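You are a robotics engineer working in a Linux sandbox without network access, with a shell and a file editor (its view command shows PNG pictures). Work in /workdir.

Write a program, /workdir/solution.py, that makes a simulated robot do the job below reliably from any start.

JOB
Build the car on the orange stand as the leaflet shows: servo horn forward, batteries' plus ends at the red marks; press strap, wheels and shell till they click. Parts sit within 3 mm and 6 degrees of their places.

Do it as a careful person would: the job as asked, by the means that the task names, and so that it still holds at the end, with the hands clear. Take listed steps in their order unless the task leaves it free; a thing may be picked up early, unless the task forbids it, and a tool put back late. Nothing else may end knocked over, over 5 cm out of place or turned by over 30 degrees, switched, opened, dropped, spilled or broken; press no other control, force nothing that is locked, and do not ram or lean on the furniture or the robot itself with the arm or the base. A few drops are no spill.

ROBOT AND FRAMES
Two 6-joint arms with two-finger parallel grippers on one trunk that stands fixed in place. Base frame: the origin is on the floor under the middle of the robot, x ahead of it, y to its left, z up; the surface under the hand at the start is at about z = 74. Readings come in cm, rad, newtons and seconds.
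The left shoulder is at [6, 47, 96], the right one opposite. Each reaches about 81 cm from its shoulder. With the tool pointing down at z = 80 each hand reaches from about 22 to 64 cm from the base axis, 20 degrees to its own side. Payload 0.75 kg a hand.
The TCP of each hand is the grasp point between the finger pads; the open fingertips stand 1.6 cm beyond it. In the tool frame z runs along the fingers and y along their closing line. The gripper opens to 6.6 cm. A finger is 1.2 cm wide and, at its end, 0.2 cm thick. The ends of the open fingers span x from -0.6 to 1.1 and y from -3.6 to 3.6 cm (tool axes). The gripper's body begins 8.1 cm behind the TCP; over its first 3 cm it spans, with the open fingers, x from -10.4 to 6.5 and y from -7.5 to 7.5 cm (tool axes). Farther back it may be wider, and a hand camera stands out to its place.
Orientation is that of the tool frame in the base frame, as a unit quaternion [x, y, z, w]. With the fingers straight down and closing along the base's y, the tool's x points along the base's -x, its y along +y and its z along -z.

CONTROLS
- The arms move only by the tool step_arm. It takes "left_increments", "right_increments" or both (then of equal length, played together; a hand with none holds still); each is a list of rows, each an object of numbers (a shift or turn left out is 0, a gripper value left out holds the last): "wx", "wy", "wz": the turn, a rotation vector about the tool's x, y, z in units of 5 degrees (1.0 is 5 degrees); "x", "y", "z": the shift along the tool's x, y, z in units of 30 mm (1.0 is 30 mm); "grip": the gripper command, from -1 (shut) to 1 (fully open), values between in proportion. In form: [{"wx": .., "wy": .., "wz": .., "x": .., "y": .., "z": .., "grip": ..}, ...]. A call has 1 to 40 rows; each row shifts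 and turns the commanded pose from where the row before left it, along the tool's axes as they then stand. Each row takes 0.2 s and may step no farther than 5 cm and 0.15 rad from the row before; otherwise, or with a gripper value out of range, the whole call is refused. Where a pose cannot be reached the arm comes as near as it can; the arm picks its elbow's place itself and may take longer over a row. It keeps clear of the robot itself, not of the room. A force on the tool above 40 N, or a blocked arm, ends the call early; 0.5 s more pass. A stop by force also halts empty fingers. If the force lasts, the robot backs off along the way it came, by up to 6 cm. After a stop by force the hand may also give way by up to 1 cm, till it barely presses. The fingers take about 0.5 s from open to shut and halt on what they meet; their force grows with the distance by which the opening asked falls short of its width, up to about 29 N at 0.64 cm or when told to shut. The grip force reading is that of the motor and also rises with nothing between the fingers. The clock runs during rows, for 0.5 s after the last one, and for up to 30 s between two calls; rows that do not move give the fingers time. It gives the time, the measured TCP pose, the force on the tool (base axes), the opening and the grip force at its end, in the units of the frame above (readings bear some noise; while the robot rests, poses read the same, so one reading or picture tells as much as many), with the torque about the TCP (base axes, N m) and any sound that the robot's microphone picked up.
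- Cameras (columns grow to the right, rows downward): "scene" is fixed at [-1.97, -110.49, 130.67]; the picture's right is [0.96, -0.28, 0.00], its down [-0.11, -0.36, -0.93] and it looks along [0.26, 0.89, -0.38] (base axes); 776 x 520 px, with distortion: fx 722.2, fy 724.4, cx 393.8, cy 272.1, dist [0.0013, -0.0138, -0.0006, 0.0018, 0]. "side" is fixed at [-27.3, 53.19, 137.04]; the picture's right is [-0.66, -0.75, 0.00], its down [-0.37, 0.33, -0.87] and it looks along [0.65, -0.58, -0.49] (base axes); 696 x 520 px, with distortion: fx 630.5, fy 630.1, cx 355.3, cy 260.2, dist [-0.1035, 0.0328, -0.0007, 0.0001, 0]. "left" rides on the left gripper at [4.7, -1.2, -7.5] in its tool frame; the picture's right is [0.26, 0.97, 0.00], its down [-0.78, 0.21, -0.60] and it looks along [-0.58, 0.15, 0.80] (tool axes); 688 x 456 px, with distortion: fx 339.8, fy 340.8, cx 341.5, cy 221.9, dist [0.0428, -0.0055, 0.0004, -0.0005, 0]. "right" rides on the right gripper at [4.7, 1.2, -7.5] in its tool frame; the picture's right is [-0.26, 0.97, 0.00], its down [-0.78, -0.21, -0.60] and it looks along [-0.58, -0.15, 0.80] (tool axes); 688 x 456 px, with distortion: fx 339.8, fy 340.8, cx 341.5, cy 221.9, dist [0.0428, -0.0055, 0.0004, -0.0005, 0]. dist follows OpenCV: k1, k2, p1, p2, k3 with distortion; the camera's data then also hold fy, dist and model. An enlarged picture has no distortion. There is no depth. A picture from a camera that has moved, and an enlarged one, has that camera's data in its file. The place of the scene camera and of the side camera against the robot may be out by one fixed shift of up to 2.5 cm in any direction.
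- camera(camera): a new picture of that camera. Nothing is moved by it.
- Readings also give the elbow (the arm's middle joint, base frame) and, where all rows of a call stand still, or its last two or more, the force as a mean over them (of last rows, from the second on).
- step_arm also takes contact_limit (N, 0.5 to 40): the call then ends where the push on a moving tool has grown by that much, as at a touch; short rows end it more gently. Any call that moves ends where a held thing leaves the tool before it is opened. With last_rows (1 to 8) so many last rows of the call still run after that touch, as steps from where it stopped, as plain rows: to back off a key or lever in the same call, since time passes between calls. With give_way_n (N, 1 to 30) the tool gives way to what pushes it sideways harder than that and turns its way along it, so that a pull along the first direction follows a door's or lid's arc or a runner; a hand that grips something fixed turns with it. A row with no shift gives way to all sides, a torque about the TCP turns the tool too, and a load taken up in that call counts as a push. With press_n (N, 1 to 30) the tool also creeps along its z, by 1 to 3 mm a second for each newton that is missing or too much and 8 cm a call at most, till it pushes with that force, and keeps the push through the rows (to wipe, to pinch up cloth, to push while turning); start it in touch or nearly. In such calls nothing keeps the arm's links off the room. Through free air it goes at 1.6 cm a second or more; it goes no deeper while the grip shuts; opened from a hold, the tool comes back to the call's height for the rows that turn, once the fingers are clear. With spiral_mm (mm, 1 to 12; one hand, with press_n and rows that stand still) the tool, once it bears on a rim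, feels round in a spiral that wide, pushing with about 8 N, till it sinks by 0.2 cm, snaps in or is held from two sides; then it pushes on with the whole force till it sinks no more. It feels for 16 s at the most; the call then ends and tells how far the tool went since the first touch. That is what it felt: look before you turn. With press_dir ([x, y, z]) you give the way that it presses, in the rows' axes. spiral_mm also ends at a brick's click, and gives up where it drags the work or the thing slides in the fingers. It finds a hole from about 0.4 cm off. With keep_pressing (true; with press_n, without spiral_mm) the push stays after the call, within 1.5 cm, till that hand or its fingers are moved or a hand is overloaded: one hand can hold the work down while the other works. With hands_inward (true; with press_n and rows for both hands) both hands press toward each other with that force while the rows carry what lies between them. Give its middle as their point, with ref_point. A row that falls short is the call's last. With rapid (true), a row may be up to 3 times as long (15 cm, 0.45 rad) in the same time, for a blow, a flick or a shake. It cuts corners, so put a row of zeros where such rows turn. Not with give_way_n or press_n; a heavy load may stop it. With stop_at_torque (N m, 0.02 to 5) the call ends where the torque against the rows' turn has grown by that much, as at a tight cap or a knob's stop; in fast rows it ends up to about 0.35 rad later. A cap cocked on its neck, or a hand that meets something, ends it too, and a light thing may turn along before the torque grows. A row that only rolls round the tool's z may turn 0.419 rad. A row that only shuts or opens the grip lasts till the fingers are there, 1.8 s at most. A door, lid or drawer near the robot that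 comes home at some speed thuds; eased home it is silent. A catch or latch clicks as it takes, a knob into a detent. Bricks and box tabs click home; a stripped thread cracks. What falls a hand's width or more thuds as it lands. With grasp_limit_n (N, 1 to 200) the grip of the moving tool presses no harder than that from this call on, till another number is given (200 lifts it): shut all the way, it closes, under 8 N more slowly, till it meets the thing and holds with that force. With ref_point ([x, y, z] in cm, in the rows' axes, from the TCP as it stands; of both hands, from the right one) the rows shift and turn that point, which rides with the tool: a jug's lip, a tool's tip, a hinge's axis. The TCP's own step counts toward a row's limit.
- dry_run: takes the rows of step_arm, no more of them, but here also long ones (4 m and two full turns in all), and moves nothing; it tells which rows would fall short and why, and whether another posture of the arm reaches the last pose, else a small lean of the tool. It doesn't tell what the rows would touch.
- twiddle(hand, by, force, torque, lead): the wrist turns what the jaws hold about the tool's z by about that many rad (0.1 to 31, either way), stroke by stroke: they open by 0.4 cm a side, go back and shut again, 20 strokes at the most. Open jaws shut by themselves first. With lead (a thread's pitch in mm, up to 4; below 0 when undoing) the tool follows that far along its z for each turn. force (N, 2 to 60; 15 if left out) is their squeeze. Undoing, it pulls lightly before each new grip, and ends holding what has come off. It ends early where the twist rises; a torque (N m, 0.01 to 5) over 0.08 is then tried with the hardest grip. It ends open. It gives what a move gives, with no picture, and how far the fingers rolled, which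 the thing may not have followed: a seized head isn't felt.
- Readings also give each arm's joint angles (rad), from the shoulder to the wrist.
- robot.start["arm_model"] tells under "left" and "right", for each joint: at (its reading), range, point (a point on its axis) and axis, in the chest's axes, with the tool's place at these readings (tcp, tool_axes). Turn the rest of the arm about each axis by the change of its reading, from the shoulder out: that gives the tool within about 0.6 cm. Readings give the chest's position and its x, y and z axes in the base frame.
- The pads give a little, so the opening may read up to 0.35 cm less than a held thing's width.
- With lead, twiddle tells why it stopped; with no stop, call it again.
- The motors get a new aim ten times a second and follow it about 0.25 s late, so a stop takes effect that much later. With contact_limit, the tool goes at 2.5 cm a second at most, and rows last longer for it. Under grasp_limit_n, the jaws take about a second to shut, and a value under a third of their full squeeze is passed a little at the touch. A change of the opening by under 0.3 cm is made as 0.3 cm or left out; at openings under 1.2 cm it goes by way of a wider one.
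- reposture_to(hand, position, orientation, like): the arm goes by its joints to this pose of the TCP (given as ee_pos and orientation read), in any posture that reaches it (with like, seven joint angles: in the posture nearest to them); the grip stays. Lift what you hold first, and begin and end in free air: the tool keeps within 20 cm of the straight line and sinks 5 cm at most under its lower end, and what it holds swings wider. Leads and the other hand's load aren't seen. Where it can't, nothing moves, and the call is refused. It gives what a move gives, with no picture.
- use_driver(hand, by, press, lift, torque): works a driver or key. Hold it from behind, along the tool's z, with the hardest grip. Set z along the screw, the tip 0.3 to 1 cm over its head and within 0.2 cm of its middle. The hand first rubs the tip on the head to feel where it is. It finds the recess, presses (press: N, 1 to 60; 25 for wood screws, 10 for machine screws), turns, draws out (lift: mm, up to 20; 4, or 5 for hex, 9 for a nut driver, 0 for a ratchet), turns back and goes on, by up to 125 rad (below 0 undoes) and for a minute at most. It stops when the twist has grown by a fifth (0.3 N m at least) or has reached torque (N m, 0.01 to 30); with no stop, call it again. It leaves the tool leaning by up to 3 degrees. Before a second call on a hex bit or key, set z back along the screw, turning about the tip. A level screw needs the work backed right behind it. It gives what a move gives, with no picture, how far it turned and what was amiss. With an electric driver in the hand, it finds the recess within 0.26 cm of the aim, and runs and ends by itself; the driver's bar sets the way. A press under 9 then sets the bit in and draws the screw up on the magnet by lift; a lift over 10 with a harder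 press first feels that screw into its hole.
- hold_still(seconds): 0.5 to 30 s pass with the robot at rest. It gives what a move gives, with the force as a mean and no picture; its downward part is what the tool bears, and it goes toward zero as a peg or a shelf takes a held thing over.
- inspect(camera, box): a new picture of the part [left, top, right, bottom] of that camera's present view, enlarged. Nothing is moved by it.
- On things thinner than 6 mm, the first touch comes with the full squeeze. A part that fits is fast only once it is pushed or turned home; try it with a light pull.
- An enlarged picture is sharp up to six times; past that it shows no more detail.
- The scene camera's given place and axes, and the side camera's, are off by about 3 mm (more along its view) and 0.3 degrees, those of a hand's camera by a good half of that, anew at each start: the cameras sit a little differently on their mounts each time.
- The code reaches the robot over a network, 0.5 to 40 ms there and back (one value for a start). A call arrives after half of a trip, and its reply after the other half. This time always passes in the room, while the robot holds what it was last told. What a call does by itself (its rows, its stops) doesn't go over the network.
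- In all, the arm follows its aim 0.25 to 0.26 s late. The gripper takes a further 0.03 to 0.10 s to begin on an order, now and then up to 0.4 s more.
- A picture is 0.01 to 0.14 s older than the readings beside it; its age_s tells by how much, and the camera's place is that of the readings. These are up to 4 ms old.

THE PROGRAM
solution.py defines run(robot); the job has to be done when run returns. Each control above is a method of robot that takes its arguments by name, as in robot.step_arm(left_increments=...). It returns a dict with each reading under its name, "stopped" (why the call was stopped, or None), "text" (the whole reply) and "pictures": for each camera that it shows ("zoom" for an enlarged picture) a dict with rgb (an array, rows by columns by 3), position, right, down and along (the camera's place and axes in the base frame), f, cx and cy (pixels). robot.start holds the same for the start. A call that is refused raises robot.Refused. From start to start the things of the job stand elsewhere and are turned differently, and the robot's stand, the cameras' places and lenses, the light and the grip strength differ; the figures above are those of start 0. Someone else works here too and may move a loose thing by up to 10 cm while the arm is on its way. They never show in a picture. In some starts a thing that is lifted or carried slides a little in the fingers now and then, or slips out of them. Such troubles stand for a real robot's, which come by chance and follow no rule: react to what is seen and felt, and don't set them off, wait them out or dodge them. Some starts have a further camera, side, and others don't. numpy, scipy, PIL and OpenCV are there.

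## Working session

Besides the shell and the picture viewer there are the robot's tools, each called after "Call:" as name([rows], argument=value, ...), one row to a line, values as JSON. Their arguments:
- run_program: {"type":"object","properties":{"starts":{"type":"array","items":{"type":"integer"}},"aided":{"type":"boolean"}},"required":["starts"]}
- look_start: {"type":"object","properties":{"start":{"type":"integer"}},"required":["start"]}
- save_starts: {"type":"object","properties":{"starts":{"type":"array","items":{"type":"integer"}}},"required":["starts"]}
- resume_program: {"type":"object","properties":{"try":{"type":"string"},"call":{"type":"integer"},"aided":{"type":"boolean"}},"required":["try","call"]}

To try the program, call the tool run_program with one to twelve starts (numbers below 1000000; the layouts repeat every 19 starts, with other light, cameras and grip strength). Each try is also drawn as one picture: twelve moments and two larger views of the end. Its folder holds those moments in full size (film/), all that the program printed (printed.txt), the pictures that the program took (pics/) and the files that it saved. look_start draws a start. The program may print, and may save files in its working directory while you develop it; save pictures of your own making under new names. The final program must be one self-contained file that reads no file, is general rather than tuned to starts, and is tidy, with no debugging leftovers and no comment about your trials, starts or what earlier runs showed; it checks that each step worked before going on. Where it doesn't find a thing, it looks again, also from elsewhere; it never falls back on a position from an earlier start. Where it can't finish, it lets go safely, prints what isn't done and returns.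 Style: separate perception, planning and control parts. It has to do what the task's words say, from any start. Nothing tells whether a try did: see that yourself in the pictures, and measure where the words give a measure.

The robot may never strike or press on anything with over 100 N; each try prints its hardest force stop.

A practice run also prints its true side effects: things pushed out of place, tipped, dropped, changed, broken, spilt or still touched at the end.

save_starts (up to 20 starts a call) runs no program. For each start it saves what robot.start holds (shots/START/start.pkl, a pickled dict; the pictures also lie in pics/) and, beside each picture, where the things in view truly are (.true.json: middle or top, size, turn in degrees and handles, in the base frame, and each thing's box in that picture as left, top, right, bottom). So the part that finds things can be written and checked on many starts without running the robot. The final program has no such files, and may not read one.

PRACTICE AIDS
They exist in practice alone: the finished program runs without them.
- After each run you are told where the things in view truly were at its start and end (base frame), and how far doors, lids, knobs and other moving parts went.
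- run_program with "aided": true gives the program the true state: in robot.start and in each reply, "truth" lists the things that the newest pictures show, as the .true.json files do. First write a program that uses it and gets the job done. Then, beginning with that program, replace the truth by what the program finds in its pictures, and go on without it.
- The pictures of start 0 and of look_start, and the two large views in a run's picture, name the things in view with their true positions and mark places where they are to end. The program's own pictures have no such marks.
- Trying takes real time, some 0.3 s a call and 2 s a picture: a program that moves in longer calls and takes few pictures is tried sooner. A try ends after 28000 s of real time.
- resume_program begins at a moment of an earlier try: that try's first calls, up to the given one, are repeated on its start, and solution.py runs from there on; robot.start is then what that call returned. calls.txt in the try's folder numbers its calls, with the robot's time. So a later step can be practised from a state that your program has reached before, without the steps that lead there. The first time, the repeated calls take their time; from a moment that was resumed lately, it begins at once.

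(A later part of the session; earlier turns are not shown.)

```bash
cd /workdir; cat src/00_head.py src/10_const.py src/15_shapes.py src/16_models.py src/17_kinds.py
```

```text
"""Builds the model car on its stand with two soft-jointed arms.

Lengths are in cm and angles in rad. A pose is a 4 x 4 matrix. The world frame is that of the
cutting mat's grid, which lies close to the robot's base frame.
"""
import itertools
import math

import cv2
import numpy as np
from scipy.spatial import ConvexHull
from scipy.spatial.distance import cdist
from scipy.spatial.transform import Rotation

# ======================================================================================
# Geometry
# ======================================================================================

X, Y, Z = np.eye(3)
DEG = math.pi / 180


def turn(vector):
    """Rotation matrix of a rotation vector."""
    return cv2.Rodrigues(np.asarray(vector, float))[0]


def turn_vector(matrix):
    return Rotation.from_matrix(matrix).as_rotvec()


def pose(position=(0, 0, 0), rotation=None):
    result = np.eye(4)
    result[:3, 3] = position
    if rotation is not None:
        result[:3, :3] = rotation
    return result


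def flat_pose(x, y, z, yaw=0.0):
    return pose((x, y, z), turn(yaw * Z))


def inverse(frame):
    return pose(-frame[:3, :3].T @ frame[:3, 3], frame[:3, :3].T)


def carry(frame, points):
    return np.asarray(points, float) @ frame[:3, :3].T + frame[:3, 3]


def shifted(frame, shift):
    return pose(shift) @ frame


def nudged(frame, step):
    """The frame after a shift (step[:3]) and a turn about its own origin (step[3:])."""
    return pose(frame[:3, 3] + step[:3], turn(step[3:]) @ frame[:3, :3])


def difference(frame, origin):
    """The step that nudges `origin` into `frame`."""
    return np.r_[frame[:3, 3] - origin[:3, 3], turn_vector(frame[:3, :3] @ origin[:3, :3].T)]


def yaw_of(frame):
    return math.atan2(frame[1, 0], frame[0, 0])


def wrap(value, period=2 * math.pi):
    return (value + period / 2) % period - period / 2


def unit(vectors):
    vectors = np.asarray(vectors, float)
    return vectors / np.maximum(np.linalg.norm(vectors, axis=-1, keepdims=True), 1e-12)


def tukey(residuals, reach):
    return np.clip(1 - (residuals / reach) ** 2, 0, 1) ** 2


TABLE_Z = 74.0
GRID = 2.0
MAT_COLOUR = np.array([150, 180, 195], np.float32)
REACHABLE = np.array([(18, -55), (72, 55)])
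FULL_OPENING = 6.6
class Keep(list):  #D
    def append(self, k): d = {**k[2].__dict__, "maps": {}, "hand": [f for s, f in k[2].hand]}; d["rgb"] = cv2.imencode(".jpg", d["rgb"], [1, 96])[1]; list.append(self, (k[0], k[1], d, *k[3:]))  #D
    def extend(self, ks): [self.append(k) for k in ks]  #D
TRACE, KEEP, LOG, LAST = [], Keep(), [], {}  #D
def TRUTH(part): return [(t["centre"][1], t["centre"][2], t["tilt"]) for t in LAST.get("truth") or [] if part.kind.name in t["name"].split()[-1] and t["centre"][2] > 78]  #D
def note(*a): LOG.append(" ".join("%.2f" % v if isinstance(v, float) else str(v) for v in a))  #D


# ======================================================================================
# Shapes: every thing is a set of painted convex solids
# ======================================================================================

class Solid:
    def __init__(self, corners, paint="grey", outlined=True):
        corners = np.asarray(corners, float)
        hull = ConvexHull(corners)
        self.paint, self.outlined = paint, outlined
        self.corners = corners[hull.vertices]
        self.planes = np.unique(np.round(hull.equations, 6) + 0.0, axis=0)
        self.edges = []
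        for face, neighbours in enumerate(hull.neighbors):
            for skipped, other in enumerate(neighbours):
                first, second = hull.equations[face, :3], hull.equations[other, :3]
                if face < other and first @ second < 0.99999:
                    self.edges.append([*corners[np.delete(hull.simplices[face], skipped)], first, second])

    def depth(self, points):
        """Negative inside, and outside no more than the distance to the solid."""
        return (points @ self.planes[:, :3].T + self.planes[:, 3]).max(-1)


def box(xs, ys, zs, paint="grey", outlined=True):
    return Solid(list(itertools.product(xs, ys, zs)), paint, outlined)


def rod(axis, centre, radii, stations, paint="grey", flats=np.inf, sides=32):
    """A body of revolution along axis 0, 1 or 2, optionally flattened above and below."""
    angles = (np.arange(sides) + 0.5) * 2 * np.pi / sides
    rings = []
    for radius, station in zip(np.broadcast_to(radii, len(stations)), stations):
        ring = radius * np.c_[np.cos(angles), np.sin(angles)]
        ring[:, 1] = np.clip(ring[:, 1], -flats, flats)
        rings.append(np.insert(ring + centre, axis, station, axis=1))
    return Solid(np.vstack(rings), paint)


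class Shape:
    """`slack` is how deep a ray may graze it; with a `span` over 1 it also masks what shows against it."""

    def __init__(self, solids, slack=0.004, span=1):
        self.solids, self.slack, self.span = solids, slack, span
        self.corners = np.vstack([s.corners for s in solids])
        self.low, self.high = self.corners.min(0), self.corners.max(0)
        self.first_corner = np.cumsum([0] + [len(s.corners) for s in solids])
        self.middle, self.middles = (self.low + self.high) / 2, np.array([s.corners.mean(0) for s in solids])
        self.radius = np.linalg.norm(self.corners - self.middle, axis=1).max()
        self.paints = sorted({s.paint for s in solids})
        self.bounds = self if len(solids) == 1 else Shape([box(*zip(self.low, self.high))])
        self.edges = np.array([edge for s in solids if s.outlined for edge in s.edges]).reshape(-1, 4, 3)
        self.edge_paints = np.array([s.paint for s in solids if s.outlined for _ in s.edges])
        self.planes = np.vstack([s.planes for s in solids]).astype(np.float32)
        self.first_plane = np.cumsum([0] + [len(s.planes) for s in solids[:-1]])

    def narrowed(self, share):
        return Shape([Solid(s.corners * (1, share, 1), s.paint, s.outlined) for s in self.solids])

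    def painted(self, paint):
        return Shape([s for s in self.solids if s.paint == paint])

    def depth(self, points):
        heights = np.asarray(points, np.float32) @ self.planes[:, :3].T + self.planes[:, 3]
        return np.maximum.reduceat(heights, self.first_plane, axis=-1).min(-1)

    def entries(self, eye, targets, shrink=0.0):
        """For each ray from the eye and each solid, where it enters (1 is at the target; inf for a miss)."""
        rates = (targets - eye).astype(np.float32) @ self.planes[:, :3].T
        heights = (self.planes[:, :3] @ eye + self.planes[:, 3] + shrink).astype(np.float32)
        rates[np.abs(rates) < 1e-9] = 1e-9
        crossings = -heights / rates
        enter = np.maximum.reduceat(np.where(rates < 0, crossings, 0), self.first_plane, axis=1)
        leave = np.minimum.reduceat(np.where(rates > 0, crossings, np.inf), self.first_plane, axis=1)
        return np.where(enter < leave, enter, np.inf)

    def hides(self, eye, targets, shrink=0.004):
        return (self.entries(eye, targets, shrink) < 1).any(1)


def room(points, margins, obstacles):
    """By how much the points keep their margins from the table and the obstacles, which are shapes with their poses."""
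    margins = np.broadcast_to(margins, points.shape[:-1]).ravel()
    points = points.reshape(-1, 3)
    least = (points[:, 2] - TABLE_Z - margins).min()
    gaps = cdist(np.reshape([carry(frame, shape.middle) for shape, frame in obstacles], (-1, 3)), points)
    for (shape, frame), gap, nearest in zip(obstacles, gaps, gaps.min(1)):
        if nearest < shape.radius + 2.5:
            local = (points - frame[:3, 3]) @ frame[:3, :3]
            near = np.nonzero(gap < shape.radius + 2.5)[0]
            near = near[(np.abs(local[near] - shape.middle) < shape.high - shape.middle + 2.5).all(1)]
            if len(near):
                least = min(least, (shape.depth(local[near]) - margins[near]).min())
    return least


def both_sides(make):
    return [solid for side in (-1, 1) for solid in make(side)]


def sided(side, *values):
    return [side * value for value in values]


# The chassis' origin is the middle of its plate's top; the car's front points to -x.
CHASSIS_HEIGHT = 5.25
BAY_PITCH = 1.374
AXLES_X, AXLE_Z = (-4.604, 4.823), 0.789
RED_TABS = [(-1.5, -3.51, -3.245), (0.5, -3.51, -3.245), (-0.5, 1.32, 1.57), (1.5, 1.32, 1.57)]

STAND = Shape([
    box((-7.15, 7.25), (-3.58, 3.58), (-CHASSIS_HEIGHT, -4.72), "orange"),
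    box((-6.36, 5.79), (-1.3, 1.3), (-4.72, -0.3), "orange", outlined=False),
    box((-5.96, 5.96), (-2.38, 2.38), (-0.3, 0)),
    box((-3.168, 1.56), (-2.89, 2.89), (-0.3, 0)),
    box((-6.95, -5.96), (-2.1, 2.1), (-0.3, 0.3), "black", outlined=False),
    box((5.7, 6.65), (-1.6, 0.7), (0, 2.16), outlined=False),
    box((4.6, 5.3), (0.5, 0.8), (0, 1.4), outlined=False),
    box((-3.497, -3.255), (-2.435, 2.435), (0, 0.744)),
    box((1.33, 1.56), (-2.907, 2.907), (0, 0.744)),
    box((-5.939, -5.721), (-1.088, 1.088), (0, 0.487)),
    box((-3.609, -3.497), (-1.088, 1.088), (0, 0.487)),
    box((1.56, 1.775), (-1, 1), (0, 0.297)),
    box((4.312, 4.589), (-1, 1), (0, 0.297)),
    *[box((-3.168, 1.31), k * BAY_PITCH + np.array([-0.13, 0.13]), (0, 0.476)) for k in range(-2, 3)],
    *[box((low, high), k * BAY_PITCH + np.array([-0.39, 0.39]), (0.734, 0.785), "red") for k, low, high in RED_TABS],
    *both_sides(lambda s: [
        box((-5.721, -3.609), sided(s, 0.83, 1.088), (0, 0.487)),
        box((1.775, 4.312), sided(s, 1.0, 1.305), (0, 0.412)),
        *[box((x - 0.088, x + 0.088), sided(s, 1.076, 1.297), (0.412, 0.587), "red") for x in (2.347, 3.865)],
        *[box((x - 0.386, x + 0.386), sided(s, 1.959, 2.473), (0, 1.15)) for x in AXLES_X],
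        *[rod(1, (x, AXLE_Z), 0.143, sided(s, 2.473, 3.14), sides=12) for x in AXLES_X],
        box((-0.49, 0.69), sided(s, 2.89, 3.53), (-0.3, 0.225)),
        box((-0.39, 0.59), sided(s, 3.07, 3.23), (0.225, 0.55))])])

MOTOR = Shape([
    rod(0, (0, 0), (1, 1, 0.85), (-0.73, 1.07, 1.22), "grey", flats=0.77),
    rod(0, (0, 0), 1, (-1.22, -0.73), "red", flats=0.77),
    rod(0, (0, 0), 0.465, (-1.38, -1.22), "red", sides=16),
    rod(0, (0, 0), 0.28, (1.22, 1.33), sides=12),
    rod(0, (0, 0), 0.41, (1.54, 2.03), "brass", sides=16)])

SERVO = Shape([
    box((-0.99, 0.99), (-0.79, 0.79), (-0.85, 0.85), "blue"),
    rod(2, (-0.435, 0), 0.3, (0.85, 0.93), "white", sides=16),
    box((-0.635, -0.235), (-0.75, 0.75), (0.93, 1.01), "white"),
    rod(2, (-0.435, 0), 0.11, (1.01, 1.07), "black", sides=12)])

STRAP = Shape([
    box((-0.595, 0.595), (-1.215, 1.215), (0.505, 0.635), "red"),
    *both_sides(lambda s: [box((-0.595, 0.595), sided(s, 1.06, 1.215), (-0.635, 0.505), "red")])])

BATTERY = Shape([
    rod(0, (0, 0), 0.535, (-2.2, -2.185)),
    rod(0, (0, 0), 0.522, (-2.185, 1.32), "yellow"),
    rod(0, (0, 0), 0.522, (1.32, 2.04), "white"),
    rod(0, (0, 0), 0.19, (2.04, 2.2), sides=12)])

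# A wheel's spokes face its +y.
WHEEL = Shape([
    rod(1, (0, 0), (0.86, 1.17, 1.225, 1.245, 1.225, 1.17, 0.86), (-0.49, -0.425, -0.36, 0, 0.36, 0.425, 0.49), "tyre"),
    rod(1, (0, 0), 0.83, (-0.495, 0.495), "tyre")])

CABIN = [(-2.347, 2.535), (0.1, 3.75), (3.15, 3.75), (5.2, 2.535)]
BODY = [(-7.4, 2.4, 1.3), (-6.6, 3.4, 1.9), (-4.5, 3.7, 2.4), (5.0, 3.7, 2.45), (7.0, 3.5, 2.4), (7.4, 2.9, 2.2)]
SHELL = Shape([
    Solid([(x, s * y, z) for s in (-1, 1) for x, half, top in BODY for y, z in ((half, 0), (half, top - 0.5), (half - 0.8, top))],
          "blue", outlined=False),
    Solid([(x, s * 2.33, z) for s in (-1, 1) for x, z in CABIN], "black"),
    box((-0.205, 3.354), (-2.215, 2.215), (3.75, 3.844), "blue"),
    rod(2, (1.527, 0), 1.127, (3.844, 3.854), "white"),
    box((6.515, 7.485), (-3.175, 3.175), (3.095, 3.2), "black"),
    *both_sides(lambda s: [box((-4.45, -3.15), sided(s, 0.48, 0.82), (2.5, 2.51), "white"),
                           box((-1.7, -1.1), sided(s, 2.3, 3.1), (2.5, 2.9), "blue", outlined=False)])])

WHEEL_RACK = Shape([box((-1.77, 1.77), (-4.13, 4.13), (0, 0.41), "rack"),
                    *both_sides(lambda s: [box((-1.25, 1.25), sided(s, 1.45, 3.15), (0.41, 0.7), "rack", outlined=False)])])
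BATTERY_RACK = Shape([box((-3, 3), (-8, 8), (0, 0.4), "rack")])

# The leaflet's origin is the middle of its foot.
LEAFLET = Shape([Solid([(x, y, z) for y in (-21, 21) for x, z in ((0, 0), (11.6, 28.7), (14.5, 0))], "paper")])
LEAFLET_ZONE = Shape([Solid([(x, y, z) for y in (-32, 32) for x, z in ((7, 0), (18.6, 28.7), (25, 0))])])
PLINTH = Shape([box((-30, 18.5), (-80, 80), (60, 84.5))])


def finger_solids(opening):
    """The tool's frame lies midway between the fingertips, with z pointing out of the hand."""
    half = opening / 2 - 0.01
    return both_sides(lambda s: [
        Solid([(x, s * (half + y), 0) for x in (-0.495, 0.495) for y in (0, 0.15)]
              + [(x, s * (half + y), -4) for x in (-1.93, 1.27) for y in (0.39, 1.95)], "black"),
        box((-2.9, 2.7), sided(s, half + 0.39, half + 2.5), (-9.7, -4), outlined=False)])


def finger_mask(width):
    """What the fingers hide from their camera while they hold a thing of this width."""
    return Shape(finger_solids(width + 0.1)[::2] + finger_solids(width + 0.7)[1::2], -0.02)


FINGERTIPS = pose((0.38, 0, 1.5))


# ======================================================================================
# The kinds of part, how they may be held, and where they go
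# ======================================================================================

def cycle(axis, count):
    return [pose(rotation=turn(2 * math.pi * k / count * axis)) for k in range(count)]


class Grip:
    """The tool's pose in the part's frame, the width between the fingers, and how poor a hold it is."""

    def __init__(self, frame, width, cost):
        self.frame, self.width, self.cost = frame, width, cost


def grips(centre, closing, width, depths, lean_limit=180, slides=(0,), cost=0.0):
    """Holds with this closing line, leant about it in steps; earlier depths and slides are the better ones."""
    down = -Z if abs(closing[2]) < 0.5 else -Y
    result = []
    for lean in np.arange(-lean_limit, min(lean_limit, 175) + 1, 7.5):
        along = turn(lean * DEG * closing) @ down
        for (d, depth), (s, slide), across in itertools.product(enumerate(depths), enumerate(slides), (closing, -closing)):
            frame = pose(centre + depth * along + slide * np.cross(closing, down), np.c_[np.cross(across, along), across, along])
            result.append(Grip(frame, width, cost + 0.6 * d + 0.2 * s))
    return result


class Kind:
    """A kind of part.

    mark: the paint that gives it away, and the least and most area that this covers
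    twins: the turns that leave it the same
    rests: the ways it can lie, upright first, each with the height of its origin
    lead: how far from its seat it is still clear of the chassis
    mouth: how near its seat it gets only if it has found the way in
    poise: its pose from the seat when it is let go, if it is laid in with its -x end first
    berth: how far the fingers keep from everything else at its seat
    play: the most misfit at which it counts as seated
    gives: the shares of its width that it may shrink to in a grip
    topple: how far it may be tilted when it is put down, and still fall back on its base
    """

    def __init__(self, name, shape, mark, holds, twins, rests, lead, mouth=0.0, poise=None, berth=0.06, play=0.36,
                 clicks=False, gives=(), topple=20 * DEG):
        self.name, self.shape, self.grips, self.twins = name, shape, holds, np.array(twins)
        self.paint, self.areas = mark[0], mark[1:]
        self.gripped = [shape] + [shape.narrowed(share) for share in gives]
        self.backdrop = Shape(shape.solids, -0.08, span=4)
        self.rests = [pose(height * Z, turn(tilt * DEG * axis)) for axis, tilt, height in rests]
        self.lead, self.mouth, self.poise = lead, mouth, poise
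        self.berth, self.play, self.clicks, self.topple = berth, play, clicks, topple

    def twin_near(self, frame, other):
        twins = frame @ self.twins
        return twins[(twins[:, :3, :3] * other[:3, :3]).sum((1, 2)).argmax()]

    def misfit(self, frame, other):
        """How far at most a point of the part moves from one pose to the other. A round part's roll does not count."""
        step = difference(self.twin_near(frame, other), other)
        if len(self.twins) > 2:
            axis = unit(other[:3, :3] @ turn_vector(self.twins[1, :3, :3]))
            step[3:] -= (step[3:] @ axis) * axis
        return np.linalg.norm(step[:3]) + self.shape.radius * np.linalg.norm(step[3:])

    def tilt(self, frame):
        """How far the part is from upright."""
        return math.acos(np.clip((frame @ self.twins)[:, 2, 2].max(), -1, 1))

    def attitudes(self):
        """Turns of the part that leave no gap of more than some 15 degrees among all that it can have."""
        ups = []
        for up in unit(sorted(itertools.product(range(-3, 4), repeat=3), key=lambda v: (np.abs(v).sum(), -v[2]))[1:]):
            if all((self.twins[:, :3, :3] @ up @ other).max() < math.cos(17 * DEG) for other in ups):
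                ups.append(up)
        return [turn(yaw * DEG * Z) @ Rotation.align_vectors([Z], [up])[0].as_matrix() for up in ups for yaw in range(0, 360, 20)]

    def lowest(self, frame):
        return carry(frame, self.shape.corners)[:, 2].min()

    def askew(self, frame):
        """Poses on one of its lower edges, from which the part falls into this pose."""
        tipped = [nudged(frame, np.r_[0, 0, 0, side * self.topple * axis])
                  for axis in frame[:3, :3].T if abs(axis[2]) < 0.1 for side in (-1, 1)]
        return [shifted(other, (self.lowest(frame) - self.lowest(other)) * Z) for other in tipped]


MOTORS = Kind("motor", MOTOR, ("red", 0.2, 7),
              grips(0.06 * X, Y, 2.0, (0.15, 0.0), 45) + grips(0.33 * X, X, 3.41, (0.25,), 90, cost=3)
              + grips(0.06 * X, Z, 1.54, (0.15,), 30, cost=3), cycle(X, 2),
              [(X, 0, 0.77), (X, 90, 1.0), (X, 45, 1.0), (X, -45, 1.0)], lead=0.6, poise=pose((0.2, 0, 0.19), turn(-7.5 * DEG * Y)), play=0.24)
STRAPS = Kind("strap", STRAP, ("red", 0.3, 9),
              grips(0 * X, Y, 2.43, (0.3, 0.1)) + grips(0.45 * Z, X, 1.19, (0.0,), cost=2), cycle(Z, 2),
              [(X, 0, 0.635), (Y, 90, 0.595), (X, 90, 1.215), (X, 180, 0.635)], lead=1.0, mouth=0.4, play=0.5, clicks=True)
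SERVOS = Kind("servo", SERVO, ("blue", 0.4, 12),
              grips(0 * X, Y, 1.58, (0.1, -0.15)) + grips(0 * X, X, 1.98, (-0.15, -0.35), cost=0.5), cycle(Z, 1),
              [(X, 0, 0.85), (X, 90, 0.79), (X, -90, 0.79), (Y, 90, 0.99), (Y, -90, 0.99), (X, 180, 1.0)], lead=0.65, mouth=0.2)
BATTERIES = Kind("battery", BATTERY, ("yellow", 0.8, 9), grips(0 * X, Y, 1.04, (0.12, 0.0), 30, slides=(-0.65, 0, 0.65)), cycle(X, 48),
                 [(X, 0, 0.52)], lead=1.0, poise=pose((0.2, 0, 0.52), turn(-10 * DEG * Y)), berth=0.25)
WHEELS = Kind("wheel", WHEEL, ("rack", 1, 14),
              grips(0 * X, X, 2.48, (0.22, 0.1), 60, slides=(-0.1, -0.25)) + grips(0 * X, X, 2.48, (0.15,), 60, slides=(0.1,), cost=2),
              cycle(Y, 48),
              [(X, 0, 1.24), (X, 90, 0.49), (X, -90, 0.49)], lead=0.8, mouth=0.3, play=0.5, clicks=True, topple=5 * DEG)
SHELLS = Kind("shell", SHELL, ("blue", 12, 200), grips(np.array([1.0, 0, 3.2]), Y, 4.63, (0.35, 0.2), 45), cycle(Z, 1),
              [(X, 0, 0.0)], lead=1.1, mouth=0.6, play=0.7, clicks=True, gives=[0.92])
KINDS = SHELLS, STRAPS, SERVOS, MOTORS, BATTERIES, WHEELS


class Step:
    """A part's seat on the chassis, and the side that it comes in from."""

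    def __init__(self, title, kind, position, yaw=0, entry=Z):
        self.title, self.kind, self.entry = title, kind, entry
        self.seat = flat_pose(*position, yaw * DEG)
        self.release = self.seat if kind.poise is None else self.seat @ kind.poise


STEPS = [
    Step("motor", MOTORS, (3.03, 0, 0.78)),
    Step("motor strap", STRAPS, (3.11, 0, 1.16)),
    Step("steering servo", SERVOS, (-4.665, 0, 0.85)),
    *[Step(f"battery in bay {int(k + 2.5)}", BATTERIES, (-0.96, k * BAY_PITCH, 0.52), yaw)
      for k, yaw in ((-1.5, 180), (0.5, 180), (-0.5, 0), (1.5, 0))],
    *[Step(f"{end} {name} wheel", WHEELS, (x, side * 3.0, AXLE_Z), 90 - 90 * side, side * Y)
      for name, side in (("left", -1), ("right", 1)) for end, x in zip(("front", "rear"), AXLES_X)],
    Step("body shell", SHELLS, (0, 0, 0))]
```

```bash
cd /workdir; cat src/20_camera.py src/25_fit.py
```

```text
# ======================================================================================
# Perception: pictures and the mat's grid
# ======================================================================================

class View:
    """A picture with its lens; `frame` is the camera's pose (x right, y down, z ahead)."""

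    def __init__(self, picture, frame=None):
        self.rgb = picture["rgb"]
        self.height, self.width = self.rgb.shape[:2]
        self.f = picture["f"]
        self.lens = np.array([[self.f, 0, picture["cx"]],
                              [0, picture.get("fy", self.f), picture["cy"]], [0, 0, 1]])
        self.distortion = np.array(picture.get("dist", np.zeros(5)), float)
        axes = np.array([picture["right"], picture["down"], picture["along"]]).T
        self.stated = pose(picture["position"], Rotation.from_matrix(axes).as_matrix())
        self.frame = self.stated if frame is None else frame
        self.mat, self.hand = MAT_COLOUR, []
        self.maps = {}

    def reframe(self, change):
        self.frame, self.hand = change @ self.frame, [(shape, change @ frame) for shape, frame in self.hand]

    def rays(self, pixels):
        """Directions in the camera's frame, with z = 1."""
        pixels = np.asarray(pixels, float).reshape(-1, 1, 2)
        flat = cv2.undistortPoints(pixels, self.lens, self.distortion).reshape(-1, 2) if len(pixels) else pixels[:, 0]
        return np.c_[flat, np.ones(len(flat))]

    def pixels(self, local):
        """Where points of the camera's frame show in the picture."""
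        depth = np.maximum(local[..., 2], 0.05)
        x, y = np.clip(local[..., 0] / depth, -4, 4), np.clip(local[..., 1] / depth, -4, 4)
        k1, k2, p1, p2, _ = self.distortion
        r2 = np.minimum(x * x + y * y, 2.0)
        radial = 1 + k1 * r2 + k2 * r2 * r2
        u = x * radial + 2 * p1 * x * y + p2 * (r2 + 2 * x * x)
        v = y * radial + p1 * (r2 + 2 * y * y) + 2 * p2 * x * y
        return np.stack([u * self.lens[0, 0] + self.lens[0, 2], v * self.lens[1, 1] + self.lens[1, 2]], -1)

    def project(self, points):
        return self.pixels(carry(inverse(self.frame), points))

    def on_plane(self, pixels, height):
        """World points at the given height that show at these pixels."""
        directions = self.rays(pixels) @ self.frame[:3, :3].T
        origin = self.frame[:3, 3]
        return origin + directions * ((height - origin[2]) / np.minimum(directions[:, 2:], -1e-3))

    def box_round(self, points):
        """A box of the picture's shape round these points, a sixth of the picture or more."""
        pixels, size = self.project(points), np.array([self.width, self.height])
        low, high = np.clip(pixels.min(0), 0, size), np.clip(pixels.max(0), 0, size)
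        half = size * np.clip(((high - low + 12) / size).max(), 1 / 6, 0.9) / 2
        middle = np.clip((low + high) / 2, half, size - half)
        return [int(v) for v in np.r_[middle - half, middle + half]]

    def inside(self, pixels, border=0):
        u, v = pixels[..., 0], pixels[..., 1]
        return (u >= border) & (v >= border) & (u <= self.width - 1 - border) & (v <= self.height - 1 - border)


def line_points(view):
    """Sub-pixel points on the mat's pale lines, and the lines' directions there."""
    image = view.rgb.astype(np.float32)
    red, green, blue = cv2.split(cv2.GaussianBlur(image, (0, 0), 2.0))
    on_mat = (blue > 1.04 * red) & (green > 1.03 * red) & (blue < 2.2 * red) & (green > 45)
    on_mat = cv2.erode(on_mat.astype(np.uint8), np.ones((3, 3), np.uint8)) > 0
    grey = cv2.GaussianBlur(0.6 * image[..., 0] + 0.4 * image[..., 1], (0, 0), 1.3)
    gy, gx = np.gradient(grey)
    gxy, gxx = np.gradient(gx)
    gyy = np.gradient(gy, axis=0)
    mean, spread = (gxx + gyy) / 2, np.hypot((gxx - gyy) / 2, gxy)
    across, along = mean - spread, mean + spread
    ridge = on_mat & (-across > 0.004 * grey) & (np.abs(along) < -0.4 * across)
    ridge[:4] = ridge[-4:] = ridge[:, :4] = ridge[:, -4:] = False
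    rows, columns = np.nonzero(ridge)
    angle = 0.5 * np.arctan2(-2 * gxy[ridge], gyy[ridge] - gxx[ridge])
    normal = np.c_[np.cos(angle), np.sin(angle)]
    offset = normal * (-(gx[ridge] * normal[:, 0] + gy[ridge] * normal[:, 1]) / across[ridge])[:, None]
    centred = (np.abs(offset) <= 0.55).all(1)
    points, normal = (np.c_[columns, rows] + offset)[centred], normal[centred]
    flanks = [sample(grey, points + side * 5 * normal) for side in (-1, 1)]
    even = np.abs(flanks[0] - flanks[1]) < 0.1 * flanks[0]
    return points[even], np.c_[-normal[:, 1], normal[:, 0]][even]


def sample(image, pixels):
    """Bilinear values of an image at an array of pixels of any shape."""
    flat = np.asarray(pixels, np.float32).reshape(-1, 2)
    if not len(flat):
        return np.zeros(np.shape(pixels)[:-1] + image.shape[2:], np.float32)
    padded = np.resize(flat, (-(-len(flat) // 256), 256, 2))
    values = cv2.remap(image, padded, None, cv2.INTER_LINEAR, borderMode=cv2.BORDER_REPLICATE)
    return values.reshape(-1, *image.shape[2:])[:len(flat)].reshape(np.shape(pixels)[:-1] + image.shape[2:])


def line_pieces(view, points, rays):
    """Straight runs of line points: the normal of each one's plane through the camera, and its size."""
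    marks = np.zeros((view.height, view.width), np.uint8)
    cells = np.round(points).astype(int)
    marks[cells[:, 1], cells[:, 0]] = 1
    labels = cv2.connectedComponents(marks)[1][cells[:, 1], cells[:, 0]]
    normals, sizes = [], []
    for label in np.nonzero(np.bincount(labels) >= 8)[0]:
        members = unit(rays[labels == label])
        values, vectors = np.linalg.eigh(members.T @ members)
        if math.sqrt(max(values[0], 0) / len(members)) * view.f < 0.5:
            normals.append(vectors[:, 0])
            sizes.append(len(members))
    return np.reshape(normals, (-1, 3)), np.array(sizes, float)


def square_to_grid(normals, sizes, rotation):
    """Turns the camera until the straight runs lie along the world's x and y."""
    for reach in (0.16, 0.12, 0.08, 0.05, 0.03, 0.02, 0.02):
        world = normals @ rotation.T
        axes = np.eye(3)[(np.abs(world[:, 1]) < np.abs(world[:, 0])).astype(int)]
        residuals, jacobian = (world * axes).sum(1), np.cross(world, axes)
        weights = tukey(residuals, reach) * np.minimum(sizes, 40) ** 2
        step = np.linalg.solve(jacobian.T @ (jacobian * weights[:, None]) + 5 * np.eye(3),
                               jacobian.T @ (weights * residuals))
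        rotation = turn(-step) @ rotation
    return rotation


def snap_to_grid(view, rays, planes, frame):
    """The camera pose nearest to `frame` that puts the line points on the grid, with its quality."""
    rotation, position = frame[:3, :3], frame[:3, 3].copy()
    world = planes @ rotation.T
    axis = (np.abs(world[:, 0]) < np.abs(world[:, 1])).astype(int)
    directions = unit(rays) @ rotation.T
    usable = (np.abs(world[:, :2]).min(1) < 0.1) & (directions[:, 2] < -0.25)
    if min(np.count_nonzero(usable & (axis == a)) for a in (0, 1)) < 25:
        return frame, 0, np.inf
    rays, axis, directions = rays[usable], axis[usable], directions[usable]
    index = np.arange(len(rays))
    heights = (position[2] - TABLE_Z) + np.arange(-1.5, 1.5, 0.03)
    slopes = directions[index, axis] / -directions[:, 2]
    phases = np.exp(2j * np.pi * heights[:, None] * slopes / GRID) * directions[:, 2] ** 2
    sums = np.array([phases[:, axis == a].sum(1) for a in (0, 1)])
    best = np.abs(sums).sum(0).argmax()
    position[2] = TABLE_Z + heights[best]
    position[:2] += wrap(-np.angle(sums[:, best]) * GRID / (2 * np.pi) - position[:2], GRID)
    frame = pose(position, rotation)
    for reach in (9, 6, 4, 2.5, 1.5, 1, 1):
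        directions = rays @ frame[:3, :3].T
        depth = (frame[2, 3] - TABLE_Z) / np.maximum(-directions[:, 2], 1e-3)
        spans = directions * depth[:, None]
        gradient = np.eye(3)[axis]
        gradient[:, 2] = directions[index, axis] / np.maximum(-directions[:, 2], 1e-3)
        scale = view.f / depth / np.linalg.norm((gradient @ frame[:3, :3])[:, :2], axis=1)
        residuals = wrap((frame[:3, 3] + spans)[index, axis], GRID) * scale
        jacobian = np.c_[gradient, np.cross(spans, gradient)] * scale[:, None]
        weights = tukey(residuals, np.minimum(reach, 0.3 * GRID * scale)) * (GRID * scale > 6)
        information = jacobian.T @ (jacobian * weights[:, None]) + 1e-3 * np.eye(6)
        frame = nudged(frame, -np.linalg.solve(information, jacobian.T @ (weights * residuals)))
    doubt = 1.5 * math.sqrt(np.trace(np.linalg.inv(information)[:3, :3]))
    return frame, int(np.count_nonzero(weights > 0.4)), doubt


def camera_from_grid(view, guess):
    """The camera's true pose as the grid shows it, or None where too little of it is seen."""
    points, tangents = line_points(view)
    if len(points) < 120:
        return None
    rays = view.rays(points)
    planes = unit(np.cross(rays, view.rays(points + tangents)))
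    normals, sizes = line_pieces(view, points, rays)
    starts = [guess]
    if len(sizes) > 5:
        starts.append(pose(guess[:3, 3], square_to_grid(normals, sizes, guess[:3, :3])))
    frame, count, doubt = max((snap_to_grid(view, rays, planes, start) for start in starts), key=lambda r: r[1])
    view.grid_quality = count, len(points), doubt  #D
    if count < max(150, 0.3 * len(points)) or doubt > 0.06:
        return None
    frame[:2, 3] = guess[:2, 3] + wrap(frame[:2, 3] - guess[:2, 3], GRID)
    return frame


# ======================================================================================
# Perception: fitting a shape's edges to pictures
# ======================================================================================

def paint_map(view, paint):
    """A picture that is high where the given paint is; for plain paints, the log brightness."""
    if paint not in view.maps:
        red, green, blue = cv2.split(cv2.GaussianBlur(view.rgb.astype(np.float32), (0, 0), 0.8))
        if paint == "red":
            result = 2.5 * (red - green) / (red + green + 30)
        elif paint == "orange":
            result = 2.0 * (red - blue) / (red + blue + 30)
        elif paint == "yellow":
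            result = 2.0 * (0.5 * (red + green) - blue) / (0.5 * (red + green) + blue + 30)
        elif paint == "blue":
            result = 2.5 * (blue - 0.5 * (red + green)) / (blue + 0.5 * (red + green) + 30)
        elif paint in ("white", "paper"):
            result = np.log(np.minimum(red, blue) + 12)
        elif paint in ("black", "rack"):
            result = -np.log(np.maximum(red, blue) + 12)
        else:
            result = np.log(0.4 * red + 0.4 * green + 0.2 * blue + 12)
        view.maps[paint] = result
    return view.maps[paint]


class Outline:
    """Points on the edges that a shape shows to a view, each with the picture's edges near it."""

    def __init__(self, view, shape, frame, obstacles, reach, spacing):
        eye = carry(inverse(frame), view.frame[:3, 3])
        starts, ends, first, second = shape.edges.transpose(1, 0, 2)
        sight = unit(eye - (starts + ends) / 2)
        facing = np.array([(first * sight).sum(1), (second * sight).sum(1)])
        rim = (facing.max(0) > 0) & (facing.min(0) <= 0)
        crease = (facing.min(0) > 0.1) & ((first * second).sum(1) < 0.75)
        lengths = np.linalg.norm(view.project(carry(frame, starts)) - view.project(carry(frame, ends)), axis=1)
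        counts = np.diff(np.floor(np.r_[0, np.cumsum(np.minimum(lengths, 1500) * (rim | crease))] / spacing)).astype(int)
        edge = np.repeat(np.arange(len(counts)), counts)
        share = (np.arange(len(edge)) - np.repeat(np.cumsum(counts) - counts, counts) + 0.5) / counts[edge]
        points = starts[edge] + (ends - starts)[edge] * share[:, None]
        seen = view.inside(view.project(carry(frame, points)), reach + 2)
        seen[seen] = ~shape.hides(eye, points[seen])
        seen[seen] = ~hidden(view, carry(frame, points[seen]), obstacles)
        edge, self.points, self.view = edge[seen], points[seen], view
        self.pixels = view.project(carry(frame, self.points))
        tangents = unit(view.project(carry(frame, self.points + 0.01 * unit(ends - starts)[edge])) - self.pixels)
        self.normals = np.c_[-tangents[:, 1], tangents[:, 0]]
        outward = view.project(carry(frame, self.points + 0.01 * (first + second)[edge])) - self.pixels
        self.normals *= np.where((self.normals * outward).sum(1) < 0, -1, 1)[:, None]
        self.paints = np.where(rim[edge] & ~np.isin(shape.edge_paints[edge], ("brass", "tyre")), shape.edge_paints[edge], "grey")
        self.search(tangents, reach)

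    def search(self, tangents, reach):
        """Finds the steps in each point's profile; a painted rim has to step down outwards."""
        steps = np.arange(-reach - 2, reach + 3)
        spots = (self.pixels[:, None, None] + steps[:, None, None] * self.normals[:, None, None]
                 + np.array([-2, 0, 2])[:, None] * tangents[:, None, None])
        slopes = np.zeros((len(spots), len(steps) - 2))
        for paint in set(self.paints):
            chosen = self.paints == paint
            profiles = sample(paint_map(self.view, paint), spots[chosen]).mean(2)
            drop = profiles[:, :-2] - profiles[:, 2:]
            slopes[chosen] = np.abs(drop) if paint == "grey" else np.maximum(drop, 0)
        before, here, after = slopes[:, :-2], slopes[:, 1:-1], slopes[:, 2:]
        peak = (here > before) & (here >= after) & (here > 0.035)
        self.offsets = steps[2:-2] + np.where(peak, (before - after) / np.minimum(2 * (before + after - 2 * here), -1e-9), 0)
        self.strengths = np.where(peak, here / (here + 0.15), 0) * np.where(self.paints == "grey", 0.6, 1)[:, None]

    def match(self, frame, width):
        """For each point the miss to its best edge in pixels, and the weight of that match."""
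        moved = ((self.view.project(carry(frame, self.points)) - self.pixels) * self.normals).sum(1)
        misses = moved[:, None] - self.offsets
        weights = self.strengths * np.exp(-0.5 * (misses / width) ** 2)
        best = np.arange(len(misses)), weights.argmax(1)
        return misses[best], weights[best]

    def jacobian(self, frame):
        camera = self.view.frame
        world = carry(frame, self.points)
        local = carry(inverse(camera), world)
        gradient = np.c_[self.normals, -(self.normals * local[:, :2]).sum(1) / local[:, 2]]
        gradient = (gradient * (self.view.f / local[:, 2:])) @ camera[:3, :3].T
        return np.c_[gradient, np.cross(world - frame[:3, 3], gradient)]


def stiffness(shifts, turns, axes=None):
    """Information matrix of a pose that is known within these spreads along and about the axes."""
    basis = np.kron(np.eye(2), np.eye(3) if axes is None else axes)
    return basis @ np.diag(1 / np.r_[np.broadcast_to(shifts, 3), np.broadcast_to(turns, 3)] ** 2) @ basis.T


def fit_shape(views, shape, start, prior, obstacles=(), reach=0.25, anchor=None, spacing=6):
    """Refines a shape's pose. Returns it with the share of its outline that lies on edges, and with how crisply
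    it does, where short sides count almost as much as long ones."""
    frame, anchor = start, start if anchor is None else anchor
    while True:
        scales = [v.f / np.linalg.norm(v.frame[:3, 3] - frame[:3, 3]) for v in views]
        reaches = [int(np.clip(reach * scale, 3, 40)) for scale in scales]
        outlines = [Outline(v, shape, frame, obstacles, r, spacing) for v, r in zip(views, reaches)]
        if sum(len(o.points) for o in outlines) < 12:
            return frame, 0.0, 0.0
        for share in (0.6, 0.45, 0.35, 0.28):
            information, pull = prior.copy(), prior @ difference(frame, anchor)
            for outline, pixels in zip(outlines, reaches):
                misses, weights = outline.match(frame, pixels * share)
                jacobian = outline.jacobian(frame)
                weights = weights / (2 * pixels * share) ** 2
                information += jacobian.T @ (jacobian * weights[:, None])
                pull += jacobian.T @ (weights * misses)
            frame = nudged(frame, -np.linalg.solve(information, pull))
        if max(reaches) <= 5:
            break
        reach *= 0.55
    weights = np.concatenate([o.match(frame, 1.2 + 0.008 * scale)[1] for o, scale in zip(outlines, scales)])
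    rarity = np.concatenate([np.exp(6 * (o.normals @ o.normals.T - 1)).sum(1) ** -0.8 for o in outlines])
    return frame, np.minimum(weights / 0.25, 1).mean(), np.average(np.minimum(weights / 0.5, 1), weights=rarity)
```

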